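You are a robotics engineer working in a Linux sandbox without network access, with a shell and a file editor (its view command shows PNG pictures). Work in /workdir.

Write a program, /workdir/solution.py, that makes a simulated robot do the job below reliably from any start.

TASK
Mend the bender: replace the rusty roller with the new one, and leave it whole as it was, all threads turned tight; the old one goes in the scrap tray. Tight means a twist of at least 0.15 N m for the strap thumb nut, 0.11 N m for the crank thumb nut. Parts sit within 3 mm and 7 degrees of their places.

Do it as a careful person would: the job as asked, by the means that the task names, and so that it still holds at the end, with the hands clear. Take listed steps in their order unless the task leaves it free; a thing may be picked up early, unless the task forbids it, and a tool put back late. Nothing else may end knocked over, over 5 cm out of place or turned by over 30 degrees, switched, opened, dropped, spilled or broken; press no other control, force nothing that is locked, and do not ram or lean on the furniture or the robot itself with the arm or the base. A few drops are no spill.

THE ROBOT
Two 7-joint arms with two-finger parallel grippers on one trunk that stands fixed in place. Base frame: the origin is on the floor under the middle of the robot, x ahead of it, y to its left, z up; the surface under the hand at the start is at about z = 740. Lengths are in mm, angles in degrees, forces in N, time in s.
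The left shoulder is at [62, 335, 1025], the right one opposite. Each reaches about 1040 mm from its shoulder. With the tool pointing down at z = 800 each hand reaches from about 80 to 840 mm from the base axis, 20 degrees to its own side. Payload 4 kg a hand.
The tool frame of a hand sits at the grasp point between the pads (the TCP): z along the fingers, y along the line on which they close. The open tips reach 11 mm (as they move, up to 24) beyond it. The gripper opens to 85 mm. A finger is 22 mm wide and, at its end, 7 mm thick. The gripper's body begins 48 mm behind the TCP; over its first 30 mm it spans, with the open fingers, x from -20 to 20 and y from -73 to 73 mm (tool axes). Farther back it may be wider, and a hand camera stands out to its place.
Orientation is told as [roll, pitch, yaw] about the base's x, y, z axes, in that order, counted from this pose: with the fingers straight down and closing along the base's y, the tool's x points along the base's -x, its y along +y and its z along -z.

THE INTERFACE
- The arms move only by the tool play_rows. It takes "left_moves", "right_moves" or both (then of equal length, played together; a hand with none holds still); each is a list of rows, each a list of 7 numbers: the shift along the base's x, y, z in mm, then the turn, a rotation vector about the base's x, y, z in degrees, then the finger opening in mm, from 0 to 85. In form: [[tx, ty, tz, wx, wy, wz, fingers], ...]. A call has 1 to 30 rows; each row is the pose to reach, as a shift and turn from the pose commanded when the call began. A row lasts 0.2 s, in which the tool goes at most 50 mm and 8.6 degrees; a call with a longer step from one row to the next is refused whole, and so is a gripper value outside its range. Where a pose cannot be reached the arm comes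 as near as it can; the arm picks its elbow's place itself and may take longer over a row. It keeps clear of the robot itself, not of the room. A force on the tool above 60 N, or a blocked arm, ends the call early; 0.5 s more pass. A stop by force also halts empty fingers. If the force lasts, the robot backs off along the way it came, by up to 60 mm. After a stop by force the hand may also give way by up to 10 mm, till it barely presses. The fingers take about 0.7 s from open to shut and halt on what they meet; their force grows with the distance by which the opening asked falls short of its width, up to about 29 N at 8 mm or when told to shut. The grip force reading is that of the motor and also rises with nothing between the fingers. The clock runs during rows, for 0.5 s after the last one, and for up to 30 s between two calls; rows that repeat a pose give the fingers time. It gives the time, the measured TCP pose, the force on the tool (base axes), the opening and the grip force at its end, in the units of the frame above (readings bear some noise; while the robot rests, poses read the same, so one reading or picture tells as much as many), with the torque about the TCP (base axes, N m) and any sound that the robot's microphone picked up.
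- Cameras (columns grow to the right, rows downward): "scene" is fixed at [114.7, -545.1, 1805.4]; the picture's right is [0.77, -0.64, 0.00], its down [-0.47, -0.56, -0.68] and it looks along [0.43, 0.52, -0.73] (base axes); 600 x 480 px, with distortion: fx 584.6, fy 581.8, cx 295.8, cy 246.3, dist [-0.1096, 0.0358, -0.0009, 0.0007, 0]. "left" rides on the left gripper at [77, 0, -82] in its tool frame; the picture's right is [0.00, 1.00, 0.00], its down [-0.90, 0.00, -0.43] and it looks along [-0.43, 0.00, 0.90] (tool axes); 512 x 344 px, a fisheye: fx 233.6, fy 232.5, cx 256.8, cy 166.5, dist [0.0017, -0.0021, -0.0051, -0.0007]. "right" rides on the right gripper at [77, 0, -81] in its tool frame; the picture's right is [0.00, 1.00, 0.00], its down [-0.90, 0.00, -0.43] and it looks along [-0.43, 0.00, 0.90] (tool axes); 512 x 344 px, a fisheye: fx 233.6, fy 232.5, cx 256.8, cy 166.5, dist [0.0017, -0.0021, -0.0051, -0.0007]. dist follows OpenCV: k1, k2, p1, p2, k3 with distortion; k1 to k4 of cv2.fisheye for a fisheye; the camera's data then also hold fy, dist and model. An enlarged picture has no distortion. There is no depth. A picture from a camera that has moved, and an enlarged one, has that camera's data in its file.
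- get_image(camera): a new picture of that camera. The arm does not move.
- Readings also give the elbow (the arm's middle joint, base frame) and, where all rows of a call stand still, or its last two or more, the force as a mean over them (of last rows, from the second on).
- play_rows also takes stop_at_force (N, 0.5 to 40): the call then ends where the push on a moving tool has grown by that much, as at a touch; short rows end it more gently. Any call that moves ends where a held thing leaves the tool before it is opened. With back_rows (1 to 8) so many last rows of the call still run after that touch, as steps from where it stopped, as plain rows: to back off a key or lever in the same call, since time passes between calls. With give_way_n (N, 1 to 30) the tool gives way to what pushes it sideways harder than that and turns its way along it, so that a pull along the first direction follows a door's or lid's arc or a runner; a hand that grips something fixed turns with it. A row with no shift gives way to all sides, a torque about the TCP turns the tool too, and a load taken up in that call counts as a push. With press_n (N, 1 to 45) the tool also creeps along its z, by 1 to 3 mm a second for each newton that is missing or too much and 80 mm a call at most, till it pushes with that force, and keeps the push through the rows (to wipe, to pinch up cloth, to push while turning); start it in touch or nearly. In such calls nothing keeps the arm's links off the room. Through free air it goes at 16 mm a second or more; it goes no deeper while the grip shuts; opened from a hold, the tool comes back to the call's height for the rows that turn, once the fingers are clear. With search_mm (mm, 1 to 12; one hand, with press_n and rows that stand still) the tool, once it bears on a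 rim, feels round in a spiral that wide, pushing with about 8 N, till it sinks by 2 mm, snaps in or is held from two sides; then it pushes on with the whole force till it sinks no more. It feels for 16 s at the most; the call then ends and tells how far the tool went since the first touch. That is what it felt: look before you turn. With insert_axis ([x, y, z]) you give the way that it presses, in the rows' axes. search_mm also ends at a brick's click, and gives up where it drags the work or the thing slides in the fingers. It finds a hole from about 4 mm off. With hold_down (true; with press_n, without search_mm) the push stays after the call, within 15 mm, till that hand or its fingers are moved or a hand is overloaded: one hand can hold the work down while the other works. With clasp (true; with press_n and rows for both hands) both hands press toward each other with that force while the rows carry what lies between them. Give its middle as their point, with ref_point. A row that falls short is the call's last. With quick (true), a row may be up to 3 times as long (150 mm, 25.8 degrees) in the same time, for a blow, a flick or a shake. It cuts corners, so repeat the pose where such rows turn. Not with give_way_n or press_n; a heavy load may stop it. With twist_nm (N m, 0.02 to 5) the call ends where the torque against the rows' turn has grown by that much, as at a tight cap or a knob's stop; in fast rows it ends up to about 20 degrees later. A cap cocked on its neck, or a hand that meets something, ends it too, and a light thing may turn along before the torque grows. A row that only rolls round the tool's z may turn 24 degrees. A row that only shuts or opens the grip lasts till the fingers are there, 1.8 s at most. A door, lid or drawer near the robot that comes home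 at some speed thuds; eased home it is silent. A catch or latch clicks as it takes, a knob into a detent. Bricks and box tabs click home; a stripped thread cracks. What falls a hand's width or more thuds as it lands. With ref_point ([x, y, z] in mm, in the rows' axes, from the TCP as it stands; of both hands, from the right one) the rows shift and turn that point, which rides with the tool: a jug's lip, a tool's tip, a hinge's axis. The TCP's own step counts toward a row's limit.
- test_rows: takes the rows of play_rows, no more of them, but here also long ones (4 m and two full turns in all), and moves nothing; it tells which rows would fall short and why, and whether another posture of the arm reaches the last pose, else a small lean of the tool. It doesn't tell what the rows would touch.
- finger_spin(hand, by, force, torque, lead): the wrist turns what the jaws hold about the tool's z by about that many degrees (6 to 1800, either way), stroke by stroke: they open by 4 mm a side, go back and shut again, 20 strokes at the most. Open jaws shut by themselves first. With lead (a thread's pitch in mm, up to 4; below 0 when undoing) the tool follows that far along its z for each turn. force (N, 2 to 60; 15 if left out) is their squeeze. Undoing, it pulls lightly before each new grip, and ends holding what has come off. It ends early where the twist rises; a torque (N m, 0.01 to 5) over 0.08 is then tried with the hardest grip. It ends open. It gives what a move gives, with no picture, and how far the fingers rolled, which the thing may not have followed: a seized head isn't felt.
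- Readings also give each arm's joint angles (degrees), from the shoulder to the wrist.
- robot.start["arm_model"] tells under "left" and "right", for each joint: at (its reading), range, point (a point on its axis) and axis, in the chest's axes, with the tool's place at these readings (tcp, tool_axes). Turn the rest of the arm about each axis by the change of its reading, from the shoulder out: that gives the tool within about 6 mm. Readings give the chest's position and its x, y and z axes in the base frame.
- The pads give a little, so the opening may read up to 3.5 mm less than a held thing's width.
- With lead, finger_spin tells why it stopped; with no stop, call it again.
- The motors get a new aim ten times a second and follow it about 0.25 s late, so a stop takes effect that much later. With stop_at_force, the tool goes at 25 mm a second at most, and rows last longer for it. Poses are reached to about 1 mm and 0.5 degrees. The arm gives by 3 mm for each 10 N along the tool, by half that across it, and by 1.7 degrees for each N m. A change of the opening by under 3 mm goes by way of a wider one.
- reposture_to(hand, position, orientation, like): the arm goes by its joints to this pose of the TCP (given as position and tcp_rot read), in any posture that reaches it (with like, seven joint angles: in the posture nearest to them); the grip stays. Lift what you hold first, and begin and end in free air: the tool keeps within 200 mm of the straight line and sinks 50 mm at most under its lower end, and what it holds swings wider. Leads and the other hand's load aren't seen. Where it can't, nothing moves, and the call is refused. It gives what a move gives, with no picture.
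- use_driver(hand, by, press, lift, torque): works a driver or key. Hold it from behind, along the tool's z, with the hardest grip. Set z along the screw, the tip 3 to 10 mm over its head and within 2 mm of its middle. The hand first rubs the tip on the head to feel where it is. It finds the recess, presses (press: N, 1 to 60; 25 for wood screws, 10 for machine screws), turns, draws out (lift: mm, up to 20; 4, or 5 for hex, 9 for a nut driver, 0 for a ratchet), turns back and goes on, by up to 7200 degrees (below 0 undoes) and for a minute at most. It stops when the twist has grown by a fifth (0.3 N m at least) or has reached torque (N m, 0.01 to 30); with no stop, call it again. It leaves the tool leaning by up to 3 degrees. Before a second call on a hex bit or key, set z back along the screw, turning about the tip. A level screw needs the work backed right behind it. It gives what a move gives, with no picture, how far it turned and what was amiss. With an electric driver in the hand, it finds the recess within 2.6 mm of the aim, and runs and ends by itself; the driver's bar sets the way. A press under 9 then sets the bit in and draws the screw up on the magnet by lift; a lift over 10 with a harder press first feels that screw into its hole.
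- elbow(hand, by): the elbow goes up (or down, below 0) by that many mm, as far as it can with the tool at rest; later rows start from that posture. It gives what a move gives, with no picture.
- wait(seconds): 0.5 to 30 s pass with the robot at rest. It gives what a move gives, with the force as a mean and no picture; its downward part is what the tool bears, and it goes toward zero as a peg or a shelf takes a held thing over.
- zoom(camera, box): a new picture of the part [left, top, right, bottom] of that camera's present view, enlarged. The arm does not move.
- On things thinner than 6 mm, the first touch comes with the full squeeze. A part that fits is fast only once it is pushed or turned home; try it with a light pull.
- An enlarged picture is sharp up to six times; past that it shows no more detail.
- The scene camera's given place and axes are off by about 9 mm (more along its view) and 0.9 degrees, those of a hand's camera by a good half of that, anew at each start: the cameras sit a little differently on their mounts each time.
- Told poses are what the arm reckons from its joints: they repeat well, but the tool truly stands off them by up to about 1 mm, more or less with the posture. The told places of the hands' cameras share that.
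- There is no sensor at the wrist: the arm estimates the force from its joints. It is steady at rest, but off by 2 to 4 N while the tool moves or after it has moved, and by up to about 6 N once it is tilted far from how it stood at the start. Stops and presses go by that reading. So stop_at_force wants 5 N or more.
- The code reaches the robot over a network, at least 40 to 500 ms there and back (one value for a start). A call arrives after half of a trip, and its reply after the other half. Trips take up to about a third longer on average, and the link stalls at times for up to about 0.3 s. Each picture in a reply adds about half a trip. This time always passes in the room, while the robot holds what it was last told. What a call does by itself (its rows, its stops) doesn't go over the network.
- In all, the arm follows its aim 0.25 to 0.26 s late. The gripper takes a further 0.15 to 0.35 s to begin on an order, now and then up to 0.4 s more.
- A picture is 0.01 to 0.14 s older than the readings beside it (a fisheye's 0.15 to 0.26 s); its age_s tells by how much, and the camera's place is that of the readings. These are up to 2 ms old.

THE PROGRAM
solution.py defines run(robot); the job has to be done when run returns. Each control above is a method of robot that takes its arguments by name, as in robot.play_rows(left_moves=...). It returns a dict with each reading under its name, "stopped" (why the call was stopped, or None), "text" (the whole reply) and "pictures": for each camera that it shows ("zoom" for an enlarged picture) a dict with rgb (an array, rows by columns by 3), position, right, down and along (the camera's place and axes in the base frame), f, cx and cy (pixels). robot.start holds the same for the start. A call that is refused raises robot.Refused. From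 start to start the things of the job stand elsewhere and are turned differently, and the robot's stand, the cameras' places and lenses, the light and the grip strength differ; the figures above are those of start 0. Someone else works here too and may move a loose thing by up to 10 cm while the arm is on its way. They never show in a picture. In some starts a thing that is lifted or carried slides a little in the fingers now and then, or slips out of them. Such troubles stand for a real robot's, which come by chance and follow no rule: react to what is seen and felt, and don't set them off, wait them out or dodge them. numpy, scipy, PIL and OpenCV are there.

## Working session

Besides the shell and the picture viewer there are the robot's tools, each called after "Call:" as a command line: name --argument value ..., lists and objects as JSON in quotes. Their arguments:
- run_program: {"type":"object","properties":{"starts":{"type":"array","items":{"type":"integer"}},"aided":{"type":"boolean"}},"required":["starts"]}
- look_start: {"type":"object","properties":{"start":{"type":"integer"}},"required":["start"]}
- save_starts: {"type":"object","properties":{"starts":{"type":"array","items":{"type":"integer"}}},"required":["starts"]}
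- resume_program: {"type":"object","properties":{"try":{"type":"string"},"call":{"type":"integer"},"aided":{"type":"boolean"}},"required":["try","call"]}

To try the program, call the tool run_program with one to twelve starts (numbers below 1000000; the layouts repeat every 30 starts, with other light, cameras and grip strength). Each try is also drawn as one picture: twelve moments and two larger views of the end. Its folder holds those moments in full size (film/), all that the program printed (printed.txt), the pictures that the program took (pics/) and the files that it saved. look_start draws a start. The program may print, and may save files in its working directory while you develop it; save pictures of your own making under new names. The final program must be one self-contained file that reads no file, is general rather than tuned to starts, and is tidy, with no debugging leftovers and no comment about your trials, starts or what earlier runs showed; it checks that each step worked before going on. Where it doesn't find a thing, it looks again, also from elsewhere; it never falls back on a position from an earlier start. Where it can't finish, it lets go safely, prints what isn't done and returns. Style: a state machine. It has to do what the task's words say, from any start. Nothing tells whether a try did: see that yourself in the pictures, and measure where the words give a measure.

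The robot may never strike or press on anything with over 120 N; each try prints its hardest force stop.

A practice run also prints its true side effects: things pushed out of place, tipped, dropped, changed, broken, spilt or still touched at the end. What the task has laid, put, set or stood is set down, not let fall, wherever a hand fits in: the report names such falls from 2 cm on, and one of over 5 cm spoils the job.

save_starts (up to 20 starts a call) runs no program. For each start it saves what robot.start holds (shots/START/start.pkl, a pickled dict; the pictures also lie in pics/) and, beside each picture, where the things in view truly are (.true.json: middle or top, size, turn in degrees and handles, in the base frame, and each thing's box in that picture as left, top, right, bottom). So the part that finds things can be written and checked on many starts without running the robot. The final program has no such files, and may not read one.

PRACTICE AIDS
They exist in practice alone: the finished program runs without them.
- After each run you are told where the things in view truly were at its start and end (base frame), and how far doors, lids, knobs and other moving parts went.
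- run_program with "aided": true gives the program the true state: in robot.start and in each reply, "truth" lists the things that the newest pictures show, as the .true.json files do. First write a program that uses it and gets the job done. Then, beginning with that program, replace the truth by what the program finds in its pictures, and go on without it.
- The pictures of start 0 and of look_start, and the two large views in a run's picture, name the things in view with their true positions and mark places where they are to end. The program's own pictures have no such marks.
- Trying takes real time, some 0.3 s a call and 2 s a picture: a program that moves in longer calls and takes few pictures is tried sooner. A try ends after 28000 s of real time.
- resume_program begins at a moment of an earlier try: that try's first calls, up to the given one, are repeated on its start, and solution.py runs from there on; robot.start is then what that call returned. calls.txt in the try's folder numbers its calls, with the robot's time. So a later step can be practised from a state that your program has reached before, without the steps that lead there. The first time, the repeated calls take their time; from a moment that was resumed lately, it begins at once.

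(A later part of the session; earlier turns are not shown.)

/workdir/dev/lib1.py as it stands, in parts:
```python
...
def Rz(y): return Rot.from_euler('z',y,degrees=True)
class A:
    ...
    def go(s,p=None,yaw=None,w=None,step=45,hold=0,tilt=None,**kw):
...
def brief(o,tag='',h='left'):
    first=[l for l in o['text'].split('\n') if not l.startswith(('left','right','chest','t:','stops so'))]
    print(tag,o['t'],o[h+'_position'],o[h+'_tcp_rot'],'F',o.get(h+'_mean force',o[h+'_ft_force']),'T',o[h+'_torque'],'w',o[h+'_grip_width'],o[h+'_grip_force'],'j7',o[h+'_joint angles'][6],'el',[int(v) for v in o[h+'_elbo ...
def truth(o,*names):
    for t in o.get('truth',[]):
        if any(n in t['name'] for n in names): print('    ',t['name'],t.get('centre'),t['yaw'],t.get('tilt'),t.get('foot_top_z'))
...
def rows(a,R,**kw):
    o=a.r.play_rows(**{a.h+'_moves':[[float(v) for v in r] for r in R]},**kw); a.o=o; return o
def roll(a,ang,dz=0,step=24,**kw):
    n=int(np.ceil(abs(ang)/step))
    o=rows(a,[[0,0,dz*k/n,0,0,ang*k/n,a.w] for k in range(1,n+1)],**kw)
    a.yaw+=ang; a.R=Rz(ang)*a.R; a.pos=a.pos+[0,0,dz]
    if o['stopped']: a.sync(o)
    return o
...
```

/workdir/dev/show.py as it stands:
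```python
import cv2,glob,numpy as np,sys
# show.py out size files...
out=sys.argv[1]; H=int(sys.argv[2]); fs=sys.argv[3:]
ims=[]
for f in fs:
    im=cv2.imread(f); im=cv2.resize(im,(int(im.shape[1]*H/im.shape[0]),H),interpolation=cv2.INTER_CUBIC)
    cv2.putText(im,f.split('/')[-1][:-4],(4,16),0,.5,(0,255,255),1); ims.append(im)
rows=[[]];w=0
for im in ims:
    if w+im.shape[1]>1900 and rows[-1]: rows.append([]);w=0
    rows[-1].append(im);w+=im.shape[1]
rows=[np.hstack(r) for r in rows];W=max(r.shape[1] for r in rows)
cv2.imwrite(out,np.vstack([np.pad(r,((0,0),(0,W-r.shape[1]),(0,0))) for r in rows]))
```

```bash
cd /workdir; for d in $(ls -d runs/* | tail -2); do echo $d; cat $d/printed.txt; done
```

```text
runs/009_start1
 11.4 [546.3, 109.7, 950.1] [-0.1, 0.0, 155.1] F [-0.7, -0.7, -0.2] T [0.1, -0.16, -0.16] w 85.1 0.1 j7 0.7 el [280, 235, 1371] 
[24.5, 34.7, 0.4, 75.9, -0.1, 69.4, 0.7]
 13.0 [546.0, 110.6, 899.7] [0.2, -0.1, 155.1] F [0.0, -0.6, -1.2] T [-0.04, -0.1, -0.07] w 42.6 0.0 j7 1.0 el [296, 230, 1358] 
 15.1 [545.6, 110.9, 899.6] [-0.1, 0.0, 45.0] F [0.9, -1.0, -0.3] T [0.04, 0.08, -0.02] w 42.6 0.1 j7 68.0 el [426, 401, 1221] 
[-9.4, 63.1, -80.9, 79.4, 61.9, 86.8, 68.0]
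 16.1 [545.6, 110.6, 865.6] [0.0, 0.0, 45.1] F [0.1, -0.9, 0.0] T [0.04, -0.04, -0.07] w 42.6 0.0 j7 66.7 el [433, 402, 1207] 
shut 17.6 [545.9, 110.1, 865.7] [-0.1, 0.0, 45.1] F [0.64, -1.25, 0.11] T [0.04, -0.1, -0.07] w 30.0 43.8 j7 66.7 el [433, 402, 1207] 
turn 21.7 [545.7, 110.2, 866.6] [0.2, -0.1, -54.9] F [-0.8, 0.3, 0.2] T [-0.06, -0.08, -0.01] w 30.0 43.4 j7 -111.9 el [251, 45, 1269] 
pull 22.5 [545.8, 110.2, 866.7] [0.2, -0.1, -54.9] F [0.6, -0.9, -6.8] T [-0.13, -0.08, 0.04] w 30.0 43.5 j7 -112.0 el [250, 46, 1269] 
     bender crank [516.0, 109.0, 843.0] -177.0 3 [820.0, 865.0]
     crank thumb nut [546.0, 110.0, 847.0] 170.0 0 [839.0, 854.0]
return 27.8 [545.7, 110.3, 866.4] [-0.2, -0.1, 44.8] F [-1.1, -1.2, -0.4] T [0.24, -0.09, -0.11] w 37.6 0.0 j7 71.9 el [411, 385, 1251] 
shut 29.0 [545.9, 110.2, 866.3] [0.2, 0.2, 44.9] F [-0.48, -1.49, -0.27] T [0.18, -0.14, -0.2] w 29.6 44.0 j7 72.3 el [412, 384, 1250] 
turn 33.1 [546.0, 110.2, 866.8] [0.0, -0.2, -55.0] F [0.2, 0.3, -2.1] T [0.03, 0.18, -0.26] w 29.6 43.7 j7 -108.6 el [250, 29, 1249] 
pull 33.9 [546.0, 110.2, 866.9] [0.0, -0.2, -55.1] F [1.6, -0.9, -8.2] T [0.01, 0.14, -0.14] w 29.6 44.0 j7 -108.5 el [250, 29, 1249] 
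     bender crank [516.0, 109.0, 843.0] -177.0 3 [820.0, 865.0]
     crank thumb nut [546.0, 110.0, 848.0] 69.0 0 [840.0, 855.0]
return 39.4 [545.9, 110.0, 866.7] [0.2, 0.0, 44.9] F [-1.1, -1.1, -0.8] T [-0.07, -0.22, -0.13] w 38.4 0.1 j7 72.8 el [408, 380, 1255] 
shut 41.0 [546.4, 110.4, 867.3] [0.1, 0.0, 45.0] F [-0.46, -1.39, -0.09] T [-0.26, -0.3, -0.09] w 28.1 43.6 j7 72.8 el [408, 381, 1255] 
turn 45.2 [546.2, 109.8, 868.5] [0.1, -0.3, -54.8] F [1.7, -1.1, -2.0] T [-0.11, 0.01, -0.04] w 28.1 44.1 j7 -110.7 el [250, 40, 1262] 
pull 46.0 [546.2, 109.8, 868.5] [0.1, -0.3, -54.7] F [3.0, -1.5, -7.3] T [-0.23, -0.34, -0.05] w 28.1 43.7 j7 -110.7 el [250, 40, 1263] 
     bender crank [516.0, 109.0, 843.0] -177.0 3 [820.0, 865.0]
     crank thumb nut [546.0, 110.0, 849.0] -31.0 0 [841.0, 856.0]
return 51.2 [545.9, 110.3, 869.0] [0.0, 0.1, 44.9] F [-1.4, -1.1, -0.4] T [-0.11, 0.02, -0.08] w 37.6 0.1 j7 72.8 el [407, 383, 1254] 
shut 52.4 [546.0, 110.0, 868.4] [0.0, 0.1, 45.0] F [-0.36, -1.02, -0.62] T [-0.08, -0.1, -0.1] w 29.3 43.5 j7 72.8 el [408, 382, 1254] 
turn 56.6 [546.1, 110.2, 869.4] [0.0, -0.3, -54.8] F [0.5, 0.0, -1.7] T [-0.06, -0.12, -0.25] w 28.9 43.4 j7 -111.2 el [251, 43, 1267] 
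pull 57.5 [546.1, 110.1, 869.4] [-0.1, -0.1, -54.9] F [1.5, -0.9, -7.7] T [-0.05, -0.16, -0.21] w 28.9 43.7 j7 -111.3 el [250, 43, 1267] 
     bender crank [516.0, 109.0, 843.0] -177.0 3 [820.0, 865.0]
     crank thumb nut [546.0, 110.0, 849.0] -130.0 0 [842.0, 857.0]
return 62.6 [545.6, 111.1, 869.6] [-0.2, -0.1, 44.8] F [-0.7, -1.5, 0.3] T [0.05, -0.13, 0.03] w 37.6 0.1 j7 74.3 el [400, 377, 1267] 
shut 64.0 [546.0, 110.3, 869.3] [-0.2, -0.1, 45.0] F [-0.05, -1.52, 0.22] T [-0.13, 0.1, 0.12] w 30.0 43.5 j7 74.3 el [400, 376, 1267] 
turn 68.2 [546.0, 109.9, 870.5] [0.1, -0.2, -54.9] F [0.1, -0.5, -2.5] T [-0.11, -0.01, -0.02] w 29.6 44.1 j7 -111.6 el [250, 45, 1268] 
pull 69.0 [546.1, 109.9, 870.5] [0.1, -0.2, -55.0] F [0.2, -1.5, -8.3] T [0.14, -0.18, 0.0] w 29.6 44.3 j7 -111.7 el [250, 45, 1269] 
     bender crank [516.0, 109.0, 843.0] -177.0 3 [820.0, 865.0]
     crank thumb nut [546.0, 110.0, 850.0] 130.0 0 [843.0, 858.0]
return 74.2 [545.9, 110.6, 870.5] [-0.1, 0.0, 44.8] F [-1.0, -1.4, -0.6] T [0.15, -0.12, -0.27] w 38.4 0.1 j7 74.5 el [401, 376, 1266] 
shut 75.7 [546.1, 110.2, 870.2] [-0.1, 0.0, 44.9] F [-0.43, -1.75, -0.01] T [-0.03, -0.27, -0.04] w 29.6 44.1 j7 74.4 el [401, 376, 1266] 
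turn 80.1 [546.2, 109.8, 871.1] [0.0, -0.2, -54.8] F [0.7, -2.7, -1.1] T [0.18, -0.29, -0.1] w 29.6 43.7 j7 -111.9 el [251, 45, 1269] 
pull 80.9 [546.2, 109.8, 871.1] [0.0, -0.2, -54.8] F [1.4, -2.9, -8.5] T [0.08, -0.27, 0.01] w 29.6 44.0 j7 -112.0 el [251, 45, 1269] 
     bender crank [516.0, 109.0, 843.0] -177.0 3 [820.0, 865.0]
     crank thumb nut [546.0, 110.0, 851.0] 30.0 0 [844.0, 859.0]
return 86.5 [545.9, 110.5, 872.0] [-0.1, 0.0, 44.8] F [-2.1, -0.7, 0.2] T [0.01, -0.29, -0.12] w 38.4 0.1 j7 74.5 el [400, 377, 1266] 
shut 87.7 [546.2, 110.4, 871.9] [-0.1, 0.0, 44.9] F [-0.87, -1.31, 0.34] T [0.03, -0.42, -0.06] w 28.9 43.2 j7 74.4 el [401, 377, 1267] 
turn 91.8 [546.1, 109.8, 872.9] [0.0, -0.3, -54.7] F [1.6, -0.8, -2.1] T [-0.18, -0.04, -0.16] w 28.9 44.2 j7 -112.1 el [249, 47, 1271] 
pull 92.7 [546.1, 109.7, 872.9] [0.1, -0.2, -54.8] F [3.8, -1.8, -7.4] T [-0.18, -0.06, -0.08] w 28.9 44.2 j7 -112.2 el [250, 46, 1270] 
     bender crank [516.0, 109.0, 843.0] -177.0 3 [820.0, 865.0]
     crank thumb nut [546.0, 110.0, 852.0] -71.0 0 [845.0, 860.0]
return 97.8 [545.4, 109.9, 872.6] [-0.2, -0.1, 44.7] F [-0.6, -0.8, 0.1] T [0.09, -0.16, 0.08] w 38.4 0.1 j7 74.0 el [402, 378, 1266] 
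shut 99.1 [545.8, 109.9, 872.5] [0.3, 0.1, 44.9] F [-0.29, -0.96, -0.16] T [-0.05, -0.24, -0.03] w 28.5 44.2 j7 74.4 el [403, 376, 1263] 
turn 103.2 [545.8, 110.1, 873.7] [0.1, -0.2, -54.8] F [-1.1, -0.6, -1.2] T [0.2, -0.15, -0.07] w 28.1 44.3 j7 -108.9 el [249, 29, 1250] 
pull 104.0 [545.8, 110.1, 873.7] [0.1, -0.1, -54.9] F [0.7, -1.6, -10.5] T [0.22, -0.07, -0.04] w 28.1 44.0 j7 -108.9 el [249, 29, 1251] 
     bender crank [516.0, 109.0, 843.0] -177.0 3 [820.0, 865.0]
     crank thumb nut [546.0, 110.0, 853.0] -169.0 0 [846.0, 861.0]
return 109.2 [546.1, 110.5, 873.9] [0.0, 0.0, 44.9] F [-0.8, -1.3, 0.2] T [0.15, -0.11, 0.2] w 38.0 0.0 j7 71.9 el [411, 387, 1249] 
shut 110.5 [545.7, 109.9, 873.4] [-0.1, 0.0, 45.0] F [-0.59, -1.37, 0.54] T [0.1, -0.18, -0.07] w 29.6 44.2 j7 71.7 el [411, 386, 1250] 
turn 114.7 [545.7, 110.0, 874.6] [0.3, -0.1, -55.1] F [-0.8, -1.2, -0.3] T [0.13, -0.25, 0.02] w 29.3 43.9 j7 -109.0 el [248, 29, 1251] 
pull 115.6 [545.9, 110.5, 878.2] [0.3, -0.1, -55.1] F [-0.5, -1.4, -0.4] T [0.23, -0.08, -0.13] w 29.3 43.8 j7 -109.2 el [247, 29, 1253] 
     bender crank [516.0, 109.0, 843.0] -177.0 3 [820.0, 865.0]
     crank thumb nut [546.0, 110.0, 858.0] 91.0 0 [850.0, 865.0]
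lift 117.7 [545.6, 110.6, 908.7] [0.3, -0.1, -55.1] F [-0.9, -1.1, -0.7] T [0.05, -0.29, 0.13] w 29.3 44.5 j7 -110.8 el [242, 38, 1268] 
     bender crank [516.0, 109.0, 843.0] -177.0 3 [820.0, 865.0]
     crank thumb nut [546.0, 110.0, 888.0] 91.0 0 [880.0, 896.0]
runs/009_start9
 10.4 [446.2, 159.7, 950.6] [-0.1, -0.1, 155.6] F [-0.4, -0.2, 0.3] T [0.06, 0.0, 0.04] w 85.3 0.1 j7 -7.4 el [216, 309, 1415] 
[9.6, 22.4, -19.4, 98.6, 8.4, 60.5, -7.4]
 11.9 [445.9, 160.7, 899.5] [-0.1, 0.2, 155.6] F [0.5, 0.3, 0.2] T [0.02, 0.1, 0.1] w 42.3 0.0 j7 -9.1 el [242, 302, 1403] 
 13.9 [446.3, 160.4, 899.8] [-0.2, 0.3, 45.2] F [-0.4, -0.8, 0.3] T [0.14, -0.08, 0.06] w 42.3 0.1 j7 62.0 el [360, 453, 1292] 
[-20.4, 51.5, -79.2, 102.5, 53.0, 73.5, 62.0]
 14.9 [445.4, 159.9, 864.1] [0.0, 0.3, 45.5] F [0.6, -1.0, -0.3] T [0.14, 0.06, 0.22] w 42.3 0.1 j7 59.3 el [373, 449, 1277] 
shut 16.3 [445.7, 159.8, 864.4] [-0.1, 0.2, 45.5] F [0.72, -0.98, -0.44] T [-0.03, -0.05, 0.22] w 29.9 42.6 j7 59.3 el [374, 449, 1279] 
turn 20.1 [445.4, 160.5, 865.1] [0.2, 0.0, -54.5] F [-0.3, 1.1, -2.2] T [0.09, 0.07, 0.07] w 29.9 42.9 j7 -95.0 el [185, 11, 1269] 
pull 20.9 [445.4, 160.5, 865.2] [0.2, 0.0, -54.4] F [2.1, -0.1, -10.6] T [0.04, 0.21, 0.13] w 29.9 43.0 j7 -95.2 el [183, 12, 1271] 
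     bender crank [416.0, 159.0, 843.0] -177.0 2 [821.0, 865.0]
     crank thumb nut [446.0, 160.0, 847.0] 170.0 0 [839.0, 854.0]
return 25.7 [446.2, 160.2, 865.6] [-0.2, 0.3, 45.5] F [-0.1, -0.2, -0.1] T [0.02, 0.01, 0.11] w 38.3 0.0 j7 60.1 el [371, 448, 1283] 
shut 27.1 [446.1, 160.1, 865.3] [-0.1, 0.3, 45.7] F [-0.72, -0.07, 0.07] T [-0.02, -0.08, 0.08] w 29.3 42.9 j7 59.9 el [371, 447, 1283] 
turn 31.2 [445.8, 159.9, 865.3] [0.2, -0.2, -54.4] F [-0.1, 0.4, -3.2] T [0.08, 0.18, 0.04] w 27.5 43.2 j7 -97.1 el [184, 23, 1286] 
pull 31.9 [445.8, 159.9, 865.3] [0.1, -0.2, -54.5] F [1.8, -0.8, -12.9] T [0.05, 0.11, 0.07] w 27.5 42.6 j7 -97.1 el [184, 23, 1286] 
     bender crank [416.0, 159.0, 843.0] -177.0 2 [821.0, 865.0]
     crank thumb nut [446.0, 160.0, 848.0] 59.0 0 [840.0, 855.0]
return 36.7 [446.5, 159.9, 866.4] [-0.3, 0.2, 45.2] F [1.1, -0.9, -0.7] T [0.22, 0.32, -0.01] w 38.3 0.1 j7 59.3 el [374, 452, 1276] 
shut 37.9 [446.0, 160.0, 866.5] [-0.1, 0.2, 45.3] F [0.42, -0.98, 0.37] T [0.33, 0.33, -0.01] w 29.3 42.8 j7 59.3 el [376, 450, 1276] 
turn 41.7 [445.9, 159.9, 867.3] [0.1, -0.2, -54.5] F [-0.2, -0.9, -2.9] T [0.31, 0.04, 0.08] w 28.1 42.9 j7 -96.4 el [183, 19, 1281] 
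pull 42.4 [446.0, 159.8, 867.3] [0.0, 0.0, -54.7] F [1.5, -1.0, -11.5] T [0.25, 0.1, 0.04] w 28.1 42.6 j7 -96.4 el [184, 19, 1280] 
     bender crank [416.0, 159.0, 843.0] -177.0 2 [821.0, 865.0]
     crank thumb nut [446.0, 160.0, 849.0] -34.0 0 [841.0, 856.0]
return 47.2 [445.7, 159.9, 867.4] [-0.1, 0.3, 45.7] F [-0.2, 0.0, 0.4] T [-0.01, -0.09, 0.06] w 37.7 0.0 j7 57.9 el [380, 455, 1269] 
shut 48.6 [446.4, 160.6, 868.0] [-0.1, -0.1, 45.4] F [0.29, 0.11, 0.4] T [0.02, -0.05, 0.07] w 29.3 42.4 j7 58.0 el [378, 454, 1270] 
turn 52.4 [446.0, 160.0, 868.7] [0.0, 0.1, -54.3] F [1.3, 0.5, -0.6] T [0.01, 0.21, 0.2] w 29.3 42.9 j7 -96.2 el [184, 14, 1274] 
pull 53.2 [446.0, 160.0, 868.8] [-0.1, 0.2, -54.5] F [1.9, 0.0, -7.8] T [-0.04, 0.16, 0.19] w 29.3 42.7 j7 -96.2 el [184, 14, 1274] 
     bender crank [416.0, 159.0, 843.0] -177.0 2 [821.0, 865.0]
     crank thumb nut [446.0, 160.0, 849.0] -131.0 0 [842.0, 857.0]
return 58.0 [446.4, 160.4, 868.7] [-0.1, 0.3, 45.4] F [-0.3, -1.0, 0.2] T [0.23, 0.01, 0.06] w 38.0 0.1 j7 60.3 el [370, 449, 1282] 
shut 59.2 [446.2, 160.0, 869.0] [0.1, 0.0, 45.4] F [-0.32, -0.54, 0.57] T [0.09, 0.07, 0.01] w 29.9 42.5 j7 60.1 el [371, 447, 1282] 
turn 63.0 [446.0, 160.0, 869.9] [0.1, 0.2, -54.4] F [0.0, 0.6, -1.0] T [0.03, 0.06, 0.05] w 29.9 42.6 j7 -95.5 el [184, 11, 1270] 
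pull 63.7 [446.0, 160.0, 869.9] [0.1, 0.1, -54.4] F [1.7, -0.3, -7.9] T [0.07, 0.16, 0.06] w 29.9 43.0 j7 -95.5 el [184, 11, 1271] 
     bender crank [416.0, 159.0, 843.0] -177.0 2 [821.0, 865.0]
     crank thumb nut [446.0, 160.0, 850.0] 130.0 0 [843.0, 858.0]
return 69.0 [446.1, 160.5, 870.0] [0.0, 0.3, 45.5] F [0.5, 0.0, 0.7] T [0.1, 0.18, 0.03] w 37.7 0.0 j7 62.1 el [362, 442, 1295] 
shut 70.4 [445.9, 160.2, 870.0] [0.0, 0.3, 45.6] F [0.95, -0.5, 1.1] T [0.14, 0.17, 0.02] w 29.6 42.5 j7 62.1 el [362, 440, 1295] 
turn 74.3 [445.6, 160.3, 870.9] [0.1, 0.1, -54.6] F [-0.2, 1.5, -0.5] T [0.05, 0.21, 0.09] w 29.6 42.8 j7 -95.3 el [183, 11, 1271] 
pull 75.1 [445.6, 160.3, 870.9] [0.1, 0.1, -54.5] F [1.0, -0.3, -10.6] T [0.1, 0.02, 0.12] w 29.6 42.9 j7 -95.5 el [183, 12, 1272] 
     bender crank [416.0, 159.0, 843.0] -177.0 2 [821.0, 865.0]
     crank thumb nut [446.0, 160.0, 851.0] 29.0 0 [844.0, 859.0]
return 80.0 [446.4, 160.6, 871.3] [0.0, 0.1, 45.5] F [1.5, 0.6, -0.5] T [-0.08, 0.3, 0.15] w 38.3 0.1 j7 62.1 el [363, 442, 1295] 
shut 81.4 [445.7, 160.2, 871.5] [0.1, -0.1, 45.4] F [0.38, -1.32, 0.28] T [0.14, 0.21, 0.12] w 28.7 42.5 j7 61.9 el [363, 440, 1296] 
turn 85.2 [445.6, 160.3, 872.1] [0.1, -0.1, -54.4] F [-1.4, 0.4, -0.1] T [0.23, 0.01, 0.07] w 27.5 43.0 j7 -95.5 el [182, 12, 1274] 
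pull 86.0 [445.6, 160.3, 872.1] [0.1, -0.1, -54.5] F [0.0, -0.5, -8.0] T [0.13, -0.12, 0.12] w 27.5 42.8 j7 -95.4 el [182, 14, 1274] 
     bender crank [416.0, 159.0, 843.0] -177.0 2 [821.0, 865.0]
     crank thumb nut [446.0, 160.0, 852.0] -76.0 0 [845.0, 860.0]
return 90.7 [446.6, 160.7, 872.7] [-0.2, 0.1, 45.3] F [0.7, 0.0, 0.3] T [0.08, 0.16, 0.15] w 37.7 0.0 j7 62.2 el [362, 443, 1295] 
shut 92.1 [446.0, 159.9, 872.3] [-0.1, 0.1, 45.4] F [1.16, -0.35, 0.2] T [0.09, 0.21, 0.09] w 29.3 43.1 j7 62.0 el [363, 442, 1295] 
turn 96.1 [446.1, 160.1, 873.4] [0.1, -0.1, -54.5] F [-1.6, -0.2, 0.5] T [0.1, -0.01, -0.05] w 28.1 43.2 j7 -95.7 el [182, 13, 1275] 
pull 96.9 [446.1, 160.1, 873.4] [0.1, -0.1, -54.5] F [-0.2, -1.0, -8.3] T [0.09, -0.08, -0.01] w 28.1 42.8 j7 -95.8 el [181, 15, 1276] 
     bender crank [416.0, 159.0, 843.0] -177.0 2 [821.0, 865.0]
     crank thumb nut [446.0, 160.0, 853.0] -168.0 0 [846.0, 861.0]
return 101.8 [445.9, 160.2, 873.6] [-0.2, 0.2, 45.3] F [0.0, -1.4, 1.7] T [0.2, 0.05, 0.1] w 37.7 0.1 j7 61.9 el [363, 443, 1294] 
shut 103.2 [446.1, 160.3, 873.3] [-0.2, 0.2, 45.4] F [0.16, -0.72, 1.33] T [0.04, 0.1, 0.07] w 29.3 42.7 j7 61.9 el [363, 443, 1294] 
turn 107.0 [445.6, 159.7, 874.5] [0.3, 0.1, -54.6] F [0.8, 0.5, 0.6] T [0.2, 0.22, 0.07] w 29.3 42.5 j7 -97.0 el [180, 19, 1283] 
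pull 107.8 [445.5, 159.7, 877.7] [0.3, 0.1, -54.8] F [-0.3, -0.8, -1.2] T [0.15, 0.07, 0.1] w 29.3 42.9 j7 -97.1 el [178, 20, 1284] 
     bender crank [416.0, 159.0, 843.0] -177.0 2 [821.0, 865.0]
     crank thumb nut [446.0, 159.0, 858.0] 93.0 0 [850.0, 865.0]
lift 109.7 [445.6, 160.5, 907.8] [0.3, 0.1, -54.8] F [0.3, 0.3, 0.6] T [-0.06, 0.12, -0.03] w 29.3 42.8 j7 -99.3 el [169, 30, 1300] 
     bender crank [416.0, 159.0, 843.0] -177.0 2 [821.0, 865.0]
     crank thumb nut [446.0, 160.0, 888.0] 93.0 0 [881.0, 896.0]
```

```bash
cd /workdir; tail -3 runs/009_start1/calls.txt; python3 dev/show.py dev/a.png 600 runs/009_start1/pics/*zoom.png $(ls runs/009_start1/pics/*left.png | tail -1)
cat dev/lib1.py > solution.py; cat >> solution.py <<'E'
def run(robot):
    a=A(robot)
    c=np.array([546,110.])
    o=a.go([c[0],c[1],885],hold=1); brief(o)
    o=a.go([c[0],c[1],865],step=2,stop_at_force=5); brief(o,'touch')
    o=robot.get_image(camera='left');truth(o,'crank')
    span=260
    for i in range(11):
        o=roll(a,-span,dz=-1.25*span/360-(1.5 if i==0 else 0),twist_nm=0.12); brief(o,'turn'); st=o['stopped']
        o=robot.get_image(camera='left');truth(o,'crank')
        if st: break
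        n=11;w=38
        o=rows(a,[[0,0,0,0,0,0,w]]+[[0,0,0,0,0,span*k/n,w] for k in range(1,n+1)]+[[0,0,0,0,0,span,0]]); a.w=0
        a.yaw+=span; a.R=Rz(span)*a.R
        if i<2: brief(o,'return')
    o=robot.wait(seconds=1);brief(o,'wait')
E
```

```text
49 115.8 s get_image
50 117.7 s play_rows
51 117.8 s zoom
```

View /workdir/dev/a.png

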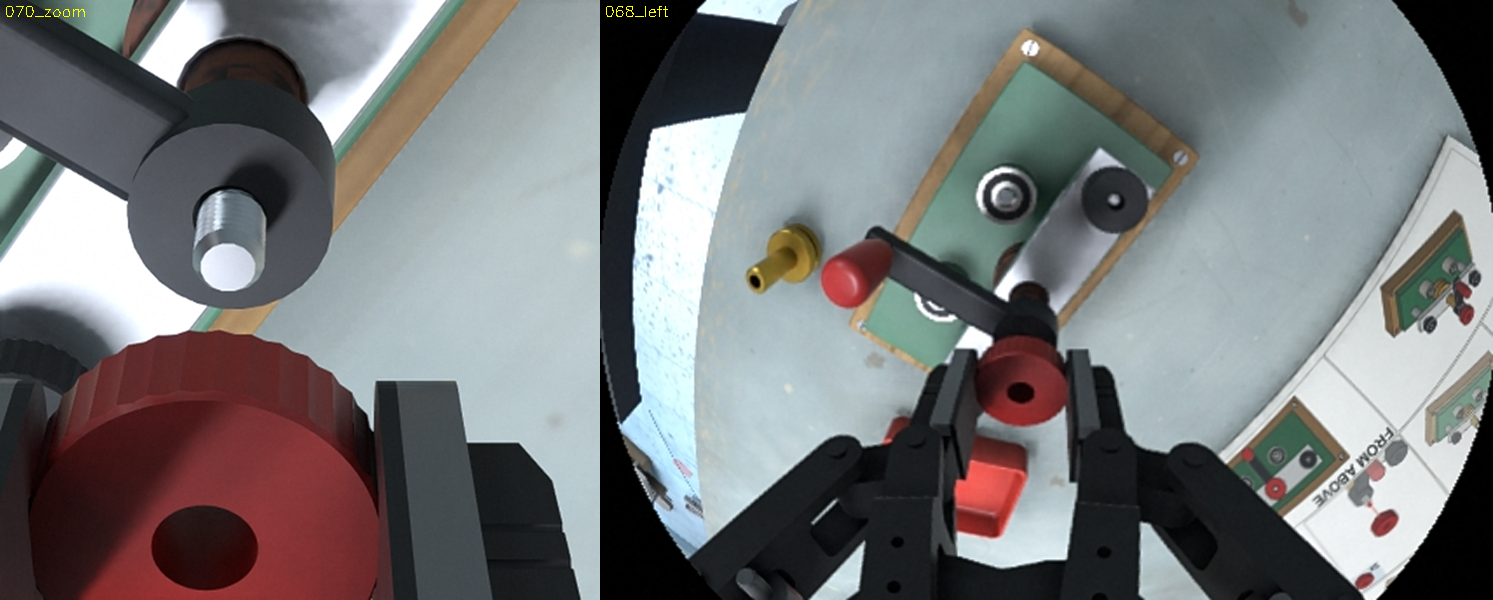

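Call:
resume_program --try "runs/009_start1" --call 50 --aided true

```text
start 1: the program ran to its end; ended at 135 s after 9 calls; force stops 0; side effects: fb top is still touched; picture: runs/010_start1/film.png
truly, at the start (base frame, mm): guide roller middle [514.0, 140.0, 780.0], turned -90.0 degrees; guide roller middle [514.0, 80.0, 780.0], turned -90.0 degrees; new roller middle [417.0, 27.0, 766.0], turned 1.0 degrees; top strap middle [546.0, 110.0, 798.0], turned -90.0 degrees; bender crank middle [516.0, 110.0, 843.0], turned 180.0 degrees; strap thumb nut middle [546.0, 168.0, 809.0], turned -90.0 degrees; strap thumb nut middle [546.0, 52.0, 809.0], turned -90.0 degrees; crank thumb nut middle [546.0, 110.0, 846.0], turned -90.0 degrees; rusty roller middle [546.0, 110.0, 798.0], turned -90.0 degrees; tray top [598.0, -91.0, 744.0], turned -71.0 degrees; scrap tray middle [598.0, -91.0, 755.0], turned -71.0 degrees; ukulele neck block middle [688.0, -290.0, 766.0], turned -90.0 degrees
truly, at the end (base frame, mm): guide roller middle [514.0, 140.0, 780.0], turned -90.0 degrees; guide roller middle [514.0, 80.0, 780.0], turned -90.0 degrees; new roller middle [417.0, 27.0, 766.0], turned 1.0 degrees; top strap middle [546.0, 110.0, 798.0], turned -90.0 degrees; bender crank middle [516.0, 109.0, 843.0], turned -177.0 degrees; strap thumb nut middle [546.0, 168.0, 809.0], turned -90.0 degrees; strap thumb nut middle [546.0, 52.0, 809.0], turned -90.0 degrees; crank thumb nut middle [546.0, 110.0, 852.0], turned 93.0 degrees; rusty roller middle [546.0, 110.0, 798.0], turned -90.0 degrees; tray top [598.0, -91.0, 744.0], turned -71.0 degrees; scrap tray middle [598.0, -91.0, 755.0], turned -71.0 degrees; leaflet middle [859.0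, 183.0, 873.0], turned -84.0 degrees; ukulele neck block middle [688.0, -290.0, 766.0], turned -90.0 degrees
 118.7 [545.9, 110.0, 884.8] [0.0, 0.3, -55.1] F [-1.2, -0.7, 0.4] T [-0.17, -0.14, -0.04] w 29.3 44.3 j7 -110.1 el [248, 34, 1257] 
touch 120.7 [545.8, 110.2, 873.9] [0.0, 0.3, -55.1] F [-0.7, 0.2, 1.4] T [-0.05, -0.13, 0.12] w 29.3 43.4 j7 -109.2 el [249, 29, 1250] ["stopped in row 7 (left hand): the force on the tool changed by as much as was asked; the commanded pose now lies on the row's line, as far along as the tool got"]
     bender crank [516.0, 109.0, 843.0] -177.0 3 [820.0, 865.0]
     crank thumb nut [546.0, 110.0, 853.0] 91.0 0 [846.0, 861.0]
turn 125.1 [545.9, 109.8, 873.0] [0.0, 0.1, 45.1] F [-1.5, -1.5, 2.3] T [0.37, 0.09, -0.05] w 29.3 44.0 j7 73.9 el [402, 378, 1264] 
     bender crank [516.0, 109.0, 843.0] -177.0 3 [820.0, 865.0]
     crank thumb nut [546.0, 110.0, 852.0] -168.0 0 [845.0, 860.0]
return 131.2 [546.1, 109.8, 871.8] [-0.3, 0.2, -54.7] F [0.9, -0.8, -0.2] T [0.26, 0.03, -0.1] w 27.7 43.6 j7 -109.7 el [252, 30, 1250] 
turn 133.2 [545.6, 109.9, 871.7] [-0.3, 0.4, -153.9] F [-0.5, -0.8, -0.3] T [0.02, -0.18, 0.15] w 27.7 43.9 j7 -50.0 el [303, 220, 1349] ['stopped in row 5 (left hand): the torque grew by the amount asked; the commanded pose is now the measured one']
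     bender crank [516.0, 109.0, 843.0] -177.0 3 [820.0, 865.0]
     crank thumb nut [546.0, 110.0, 852.0] 93.0 0 [845.0, 860.0]
wait 135.0 [545.6, 109.9, 871.7] [-0.3, 0.3, -153.8] F [-0.35, -1.05, -0.99] T [0.07, -0.13, 0.05] w 27.7 43.6 j7 -50.1 el [303, 219, 1349]
```

```bash
cd /workdir; for d in $(ls -d runs/* | tail -1); do echo $d; head -c 3500 $d/printed.txt; done
```

```text
runs/010_start1
 118.7 [545.9, 110.0, 884.8] [0.0, 0.3, -55.1] F [-1.2, -0.7, 0.4] T [-0.17, -0.14, -0.04] w 29.3 44.3 j7 -110.1 el [248, 34, 1257] 
touch 120.7 [545.8, 110.2, 873.9] [0.0, 0.3, -55.1] F [-0.7, 0.2, 1.4] T [-0.05, -0.13, 0.12] w 29.3 43.4 j7 -109.2 el [249, 29, 1250] ["stopped in row 7 (left hand): the force on the tool changed by as much as was asked; the commanded pose now lies on the row's line, as far along as the tool got"]
     bender crank [516.0, 109.0, 843.0] -177.0 3 [820.0, 865.0]
     crank thumb nut [546.0, 110.0, 853.0] 91.0 0 [846.0, 861.0]
turn 125.1 [545.9, 109.8, 873.0] [0.0, 0.1, 45.1] F [-1.5, -1.5, 2.3] T [0.37, 0.09, -0.05] w 29.3 44.0 j7 73.9 el [402, 378, 1264] 
     bender crank [516.0, 109.0, 843.0] -177.0 3 [820.0, 865.0]
     crank thumb nut [546.0, 110.0, 852.0] -168.0 0 [845.0, 860.0]
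return 131.2 [546.1, 109.8, 871.8] [-0.3, 0.2, -54.7] F [0.9, -0.8, -0.2] T [0.26, 0.03, -0.1] w 27.7 43.6 j7 -109.7 el [252, 30, 1250] 
turn 133.2 [545.6, 109.9, 871.7] [-0.3, 0.4, -153.9] F [-0.5, -0.8, -0.3] T [0.02, -0.18, 0.15] w 27.7 43.9 j7 -50.0 el [303, 220, 1349] ['stopped in row 5 (left hand): the torque grew by the amount asked; the commanded pose is now the measured one']
     bender crank [516.0, 109.0, 843.0] -177.0 3 [820.0, 865.0]
     crank thumb nut [546.0, 110.0, 852.0] 93.0 0 [845.0, 860.0]
wait 135.0 [545.6, 109.9, 871.7] [-0.3, 0.3, -153.8] F [-0.35, -1.05, -0.99] T [0.07, -0.13, 0.05] w 27.7 43.6 j7 -50.1 el [303, 219, 1349] 
```

```bash
cd /workdir; cat dev/lib1.py > solution.py; cat >> solution.py <<'E'
def back(a,span,w):
    n=int(np.ceil(span/24))
    o=rows(a,[[0,0,0,0,0,0,w]]+[[0,0,0,0,0,span*k/n,w] for k in range(1,n+1)]+[[0,0,0,0,0,span,0]]); a.w=0
    a.yaw+=span; a.R=Rz(span)*a.R
    return o
def yaws(robot):
    o=robot.get_image(camera='left'); return [(t['name'][:9],t['yaw'],t['tilt'],t['foot_top_z'][0]) for t in o['truth'] if 'crank' in t['name']]
def run(robot):
    a=A(robot)
    c=np.array([546,110.])
    o=a.go([c[0],c[1],885],hold=1)
    o=a.go([c[0],c[1],865],step=2,stop_at_force=5); brief(o,'touch')
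    span=260
    for i in range(8):
        o=roll(a,-span,dz=-1.25*span/360-(1.0 if i==0 else 0))
        print(i,o['left_position'],o['left_ft_force'],o['left_torque'][2],yaws(robot) if i>5 else '')
        back(a,span,38)
    o=roll(a,-180,dz=-.6); print(o['left_torque'][2],yaws(robot))
    for i in range(16):
        o=roll(a,-10); print(round(o['left_tcp_rot'][2]),o['left_position'][2],o['left_ft_force'][2],o['left_torque'][2],o['left_grip_width'],yaws(robot),[l for l in o['text'].split('\n') if not l.startswith(('left','right','chest','t:','stops so'))])
    o=robot.wait(seconds=1);brief(o,'wait')
    o=a.go(w=38);brief(o,'open')
E
```

```text
(no output)
```

Call:
resume_program --try "runs/009_start1" --call 50 --aided true

```text
start 1: the program ran to its end; ended at 224 s after 56 calls; force stops 0; side effects: none; picture: runs/011_start1/film.png
truly, at the start (base frame, mm): guide roller middle [514.0, 140.0, 780.0], turned -90.0 degrees; guide roller middle [514.0, 80.0, 780.0], turned -90.0 degrees; new roller middle [417.0, 27.0, 766.0], turned 1.0 degrees; top strap middle [546.0, 110.0, 798.0], turned -90.0 degrees; bender crank middle [516.0, 110.0, 843.0], turned 180.0 degrees; strap thumb nut middle [546.0, 168.0, 809.0], turned -90.0 degrees; strap thumb nut middle [546.0, 52.0, 809.0], turned -90.0 degrees; crank thumb nut middle [546.0, 110.0, 846.0], turned -90.0 degrees; rusty roller middle [546.0, 110.0, 798.0], turned -90.0 degrees; tray top [598.0, -91.0, 744.0], turned -71.0 degrees; scrap tray middle [598.0, -91.0, 755.0], turned -71.0 degrees; ukulele neck block middle [688.0, -290.0, 766.0], turned -90.0 degrees
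truly, at the end (base frame, mm): guide roller middle [514.0, 140.0, 780.0], turned -90.0 degrees; guide roller middle [514.0, 80.0, 780.0], turned -90.0 degrees; new roller middle [417.0, 27.0, 766.0], turned 1.0 degrees; top strap middle [546.0, 110.0, 798.0], turned -90.0 degrees; bender crank middle [516.0, 111.0, 844.0], turned 178.0 degrees; strap thumb nut middle [546.0, 168.0, 809.0], turned -90.0 degrees; strap thumb nut middle [546.0, 52.0, 809.0], turned -90.0 degrees; crank thumb nut middle [546.0, 110.0, 846.0], turned 90.0 degrees; rusty roller middle [546.0, 110.0, 798.0], turned -90.0 degrees; tray top [598.0, -91.0, 744.0], turned -71.0 degrees; scrap tray middle [598.0, -91.0, 755.0], turned -71.0 degrees; leaflet middle [859.0, 183.0, 873.0], turned -84.0 degrees; ukulele neck block middle [688.0, -290.0, 766.0], turned -90.0 degrees
9.2 el [249, 29, 1250] ["stopped in row 7 (left hand): the force on the tool changed by as much as was asked; the commanded pose now lies on the row's line, as far along as the tool got"]
0 [545.7, 109.9, 873.0] [-2.0, -1.0, 2.3] -0.17 
1 [546.0, 110.1, 871.5] [-1.3, -1.4, -0.6] 0.02 
2 [545.9, 110.1, 870.0] [-2.3, -2.0, 1.0] -0.13 
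3 [546.3, 110.5, 869.6] [-1.1, 0.2, -0.4] -0.08 
4 [546.1, 110.5, 868.5] [-1.3, -2.4, -0.2] -0.05 
5 [545.8, 110.1, 867.6] [-0.8, -1.1, 0.4] -0.09 
6 [546.1, 110.4, 867.1] [-1.5, -0.9, -1.6] -0.08 [('bender cr', -177.0, 3, 820.0), ('crank thu', 72.0, 0, 839.0)]
7 [546.2, 110.5, 865.7] [-0.9, 0.2, 0.4] -0.08 [('bender cr', 179.0, 2, 822.0), ('crank thu', 171.0, 0, 839.0)]
0.4 [('bender cr', 178.0, 1, 823.0), ('crank thu', 90.0, 0, 838.0)]
115 866.6 1.8 -0.09 28.1 [('bender cr', 178.0, 1, 823.0), ('crank thu', 90.0, 0, 838.0)] []
106 866.5 1.5 0.68 28.9 [('bender cr', 178.0, 1, 823.0), ('crank thu', 90.0, 0, 838.0)] []
96 866.2 2.3 0.67 29.6 [('bender cr', 178.0, 1, 823.0), ('crank thu', 90.0, 0, 838.0)] []
86 866.1 2.8 0.36 30.0 [('bender cr', 178.0, 1, 823.0), ('crank thu', 90.0, 0, 838.0)] []
75 866.0 3.0 0.27 28.9 [('bender cr', 178.0, 1, 823.0), ('crank thu', 90.0, 0, 838.0)] []
66 866.0 3.3 0.47 28.1 [('bender cr', 178.0, 1, 823.0), ('crank thu', 90.0, 0, 838.0)] []
57 865.8 2.2 0.61 29.3 [('bender cr', 178.0, 1, 823.0), ('crank thu', 90.0, 0, 838.0)] []
46 865.7 -0.2 0.54 30.0 [('bender cr', 178.0, 1, 823.0), ('crank thu', 90.0, 0, 838.0)] []
36 865.4 0.3 0.24 29.6 [('bender cr', 178.0, 1, 823.0), ('crank thu', 90.0, 0, 838.0)] []
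25 865.5 1.0 -0.06 28.1 [('bender cr', 178.0, 1, 823.0), ('crank thu', 90.0, 0, 838.0)] []
17 865.9 1.5 0.72 28.9 [('bender cr', 178.0, 1, 823.0), ('crank thu', 90.0, 0, 838.0)] []
6 865.6 0.2 0.78 29.6 [('bender cr', 178.0, 1, 823.0), ('crank thu', 90.0, 0, 838.0)] []
-4 865.6 0.5 0.15 30.0 [('bender cr', 178.0, 1, 823.0), ('crank thu', 90.0, 0, 838.0)] []
-15 865.7 0.3 0.09 28.9 [('bender cr', 178.0, 1, 823.0), ('crank thu', 90.0, 0, 838.0)] []
-23 865.7 -0.3 0.48 27.7 [('bender cr', 178.0, 1, 823.0), ('crank thu', 90.0, 0, 838.0)] []
-34 865.5 0.7 0.73 29.3 [('bender cr', 178.0, 1, 823.0), ('crank thu', 90.0, 0, 838.0)] []
wait 222.8 [546.0, 109.9, 865.5] [-0.1, 0.2, -33.9] F [-1.75, -1.13, 0.85] T [0.21, -0.57, 0.76] w 29.3 44.0 j7 142.8 el [448, 408, 1168] 
open 224.2 [545.9, 110.1, 865.6] [-0.3, -0.4, -34.9] F [-2.6, -1.3, 0.5] T [0.15, -0.49, 0.04] w 38.0 0.0 j7 143.4 el [447, 412, 1167]
```

```bash
cd /workdir; for d in $(ls -d runs/* | tail -1); do echo $d; head -c 1800 $d/printed.txt; done
```

```text
runs/011_start1
touch 120.7 [545.8, 110.2, 873.9] [0.0, 0.3, -55.1] F [-0.7, 0.2, 1.4] T [-0.05, -0.13, 0.12] w 29.3 43.4 j7 -109.2 el [249, 29, 1250] ["stopped in row 7 (left hand): the force on the tool changed by as much as was asked; the commanded pose now lies on the row's line, as far along as the tool got"]
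0 [545.7, 109.9, 873.0] [-2.0, -1.0, 2.3] -0.17 
1 [546.0, 110.1, 871.5] [-1.3, -1.4, -0.6] 0.02 
2 [545.9, 110.1, 870.0] [-2.3, -2.0, 1.0] -0.13 
3 [546.3, 110.5, 869.6] [-1.1, 0.2, -0.4] -0.08 
4 [546.1, 110.5, 868.5] [-1.3, -2.4, -0.2] -0.05 
5 [545.8, 110.1, 867.6] [-0.8, -1.1, 0.4] -0.09 
6 [546.1, 110.4, 867.1] [-1.5, -0.9, -1.6] -0.08 [('bender cr', -177.0, 3, 820.0), ('crank thu', 72.0, 0, 839.0)]
7 [546.2, 110.5, 865.7] [-0.9, 0.2, 0.4] -0.08 [('bender cr', 179.0, 2, 822.0), ('crank thu', 171.0, 0, 839.0)]
0.4 [('bender cr', 178.0, 1, 823.0), ('crank thu', 90.0, 0, 838.0)]
115 866.6 1.8 -0.09 28.1 [('bender cr', 178.0, 1, 823.0), ('crank thu', 90.0, 0, 838.0)] []
106 866.5 1.5 0.68 28.9 [('bender cr', 178.0, 1, 823.0), ('crank thu', 90.0, 0, 838.0)] []
96 866.2 2.3 0.67 29.6 [('bender cr', 178.0, 1, 823.0), ('crank thu', 90.0, 0, 838.0)] []
86 866.1 2.8 0.36 30.0 [('bender cr', 178.0, 1, 823.0), ('crank thu', 90.0, 0, 838.0)] []
75 866.0 3.0 0.27 28.9 [('bender cr', 178.0, 1, 823.0), ('crank thu', 90.0, 0, 838.0)] []
66 866.0 3.3 0.47 28.1 [('bender cr', 178.0, 1, 823.0), ('crank thu', 90.0, 0, 838.0)] []
57 865.8 2.2 0.61 29.3 [('bender cr', 178.0, 1, 823.0), ('crank thu', 90.0, 0, 838.0)] []
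46 865.7 -0.2 0.54 30.0 [('bender cr', 178.0, 1, 823.0), ('crank thu', 90.0, 0, 838.0)] []
36 865.4 0.3 0.24 29.6 [('bender cr', 178.0, 1, 823.0), ('crank thu', 90.0, 0, 838.0)] []
25 865.5 1.0 -0.06 28.1 [('bender cr', 178.0, 1, 823.0), ('crank thu', 90.0, 0, 838.0)] []
17 865
```

```bash
cd /workdir; cat > dev/ortho.py <<'E'
import pickle,json,numpy as np,cv2,sys
def projN(p,X):
    d=X-np.array(p['position']); x,y,z=d@np.array(p['right']),d@np.array(p['down']),d@np.array(p['along'])
    k=p.get('dist')
    if p.get('model')=='fisheye':
        r=np.hypot(x,y); th=np.arctan2(r,z); td=th*(1+k[0]*th**2+k[1]*th**4+k[2]*th**6+k[3]*th**8)
        return p['cx']+p['f']*td*x/np.maximum(r,1e-9),p['cy']+p['fy']*td*y/np.maximum(r,1e-9)
    x=x/z;y=y/z
    if k is not None:
        r2=x*x+y*y; s=1+k[0]*r2+k[1]*r2*r2; x,y=x*s,y*s
    return p['cx']+p['f']*x,p['cy']+p.get('fy',p['f'])*y
def ortho(p,c,half,res,z=740):
    g=np.arange(-half,half,res); X=np.stack([c[0]-g[:,None]+0*g[None],c[1]-g[None]+0*g[:,None],z+0*g[:,None]+0*g[None]],-1)
    u,v=projN(p,X); return cv2.remap(p['rgb'],u.astype('f4'),v.astype('f4'),cv2.INTER_LINEAR)
if __name__=='__main__':
    ims=[]
    for s in [0,1,5,8,9,10,11,24]:
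        st=pickle.load(open(f'shots/{s}/start.pkl','rb'))
        c=[t for c in ('left','scene') for t in json.load(open(f'shots/{s}/pics/000_{c}.true.json'))['things'] if t['name']=='rusty roller'][0]['centre']
        im=ortho(st['pictures']['left'],c,600,2.6).copy()
        for k in range(-500,600,100):
            i=int((600+k)/2.6); im[i,::4]=(255,255,0); im[::4,i]=(255,255,0)
        cv2.putText(im,f'{s} {c[:2]}',(5,15),0,.5,(255,0,255),2); ims.append(im)
    cv2.imwrite('dev/a.png',np.vstack([np.hstack(ims[:4]),np.hstack(ims[4:])])[:,:,::-1])
E
python3 dev/ortho.py
```

```text
(no output)
```

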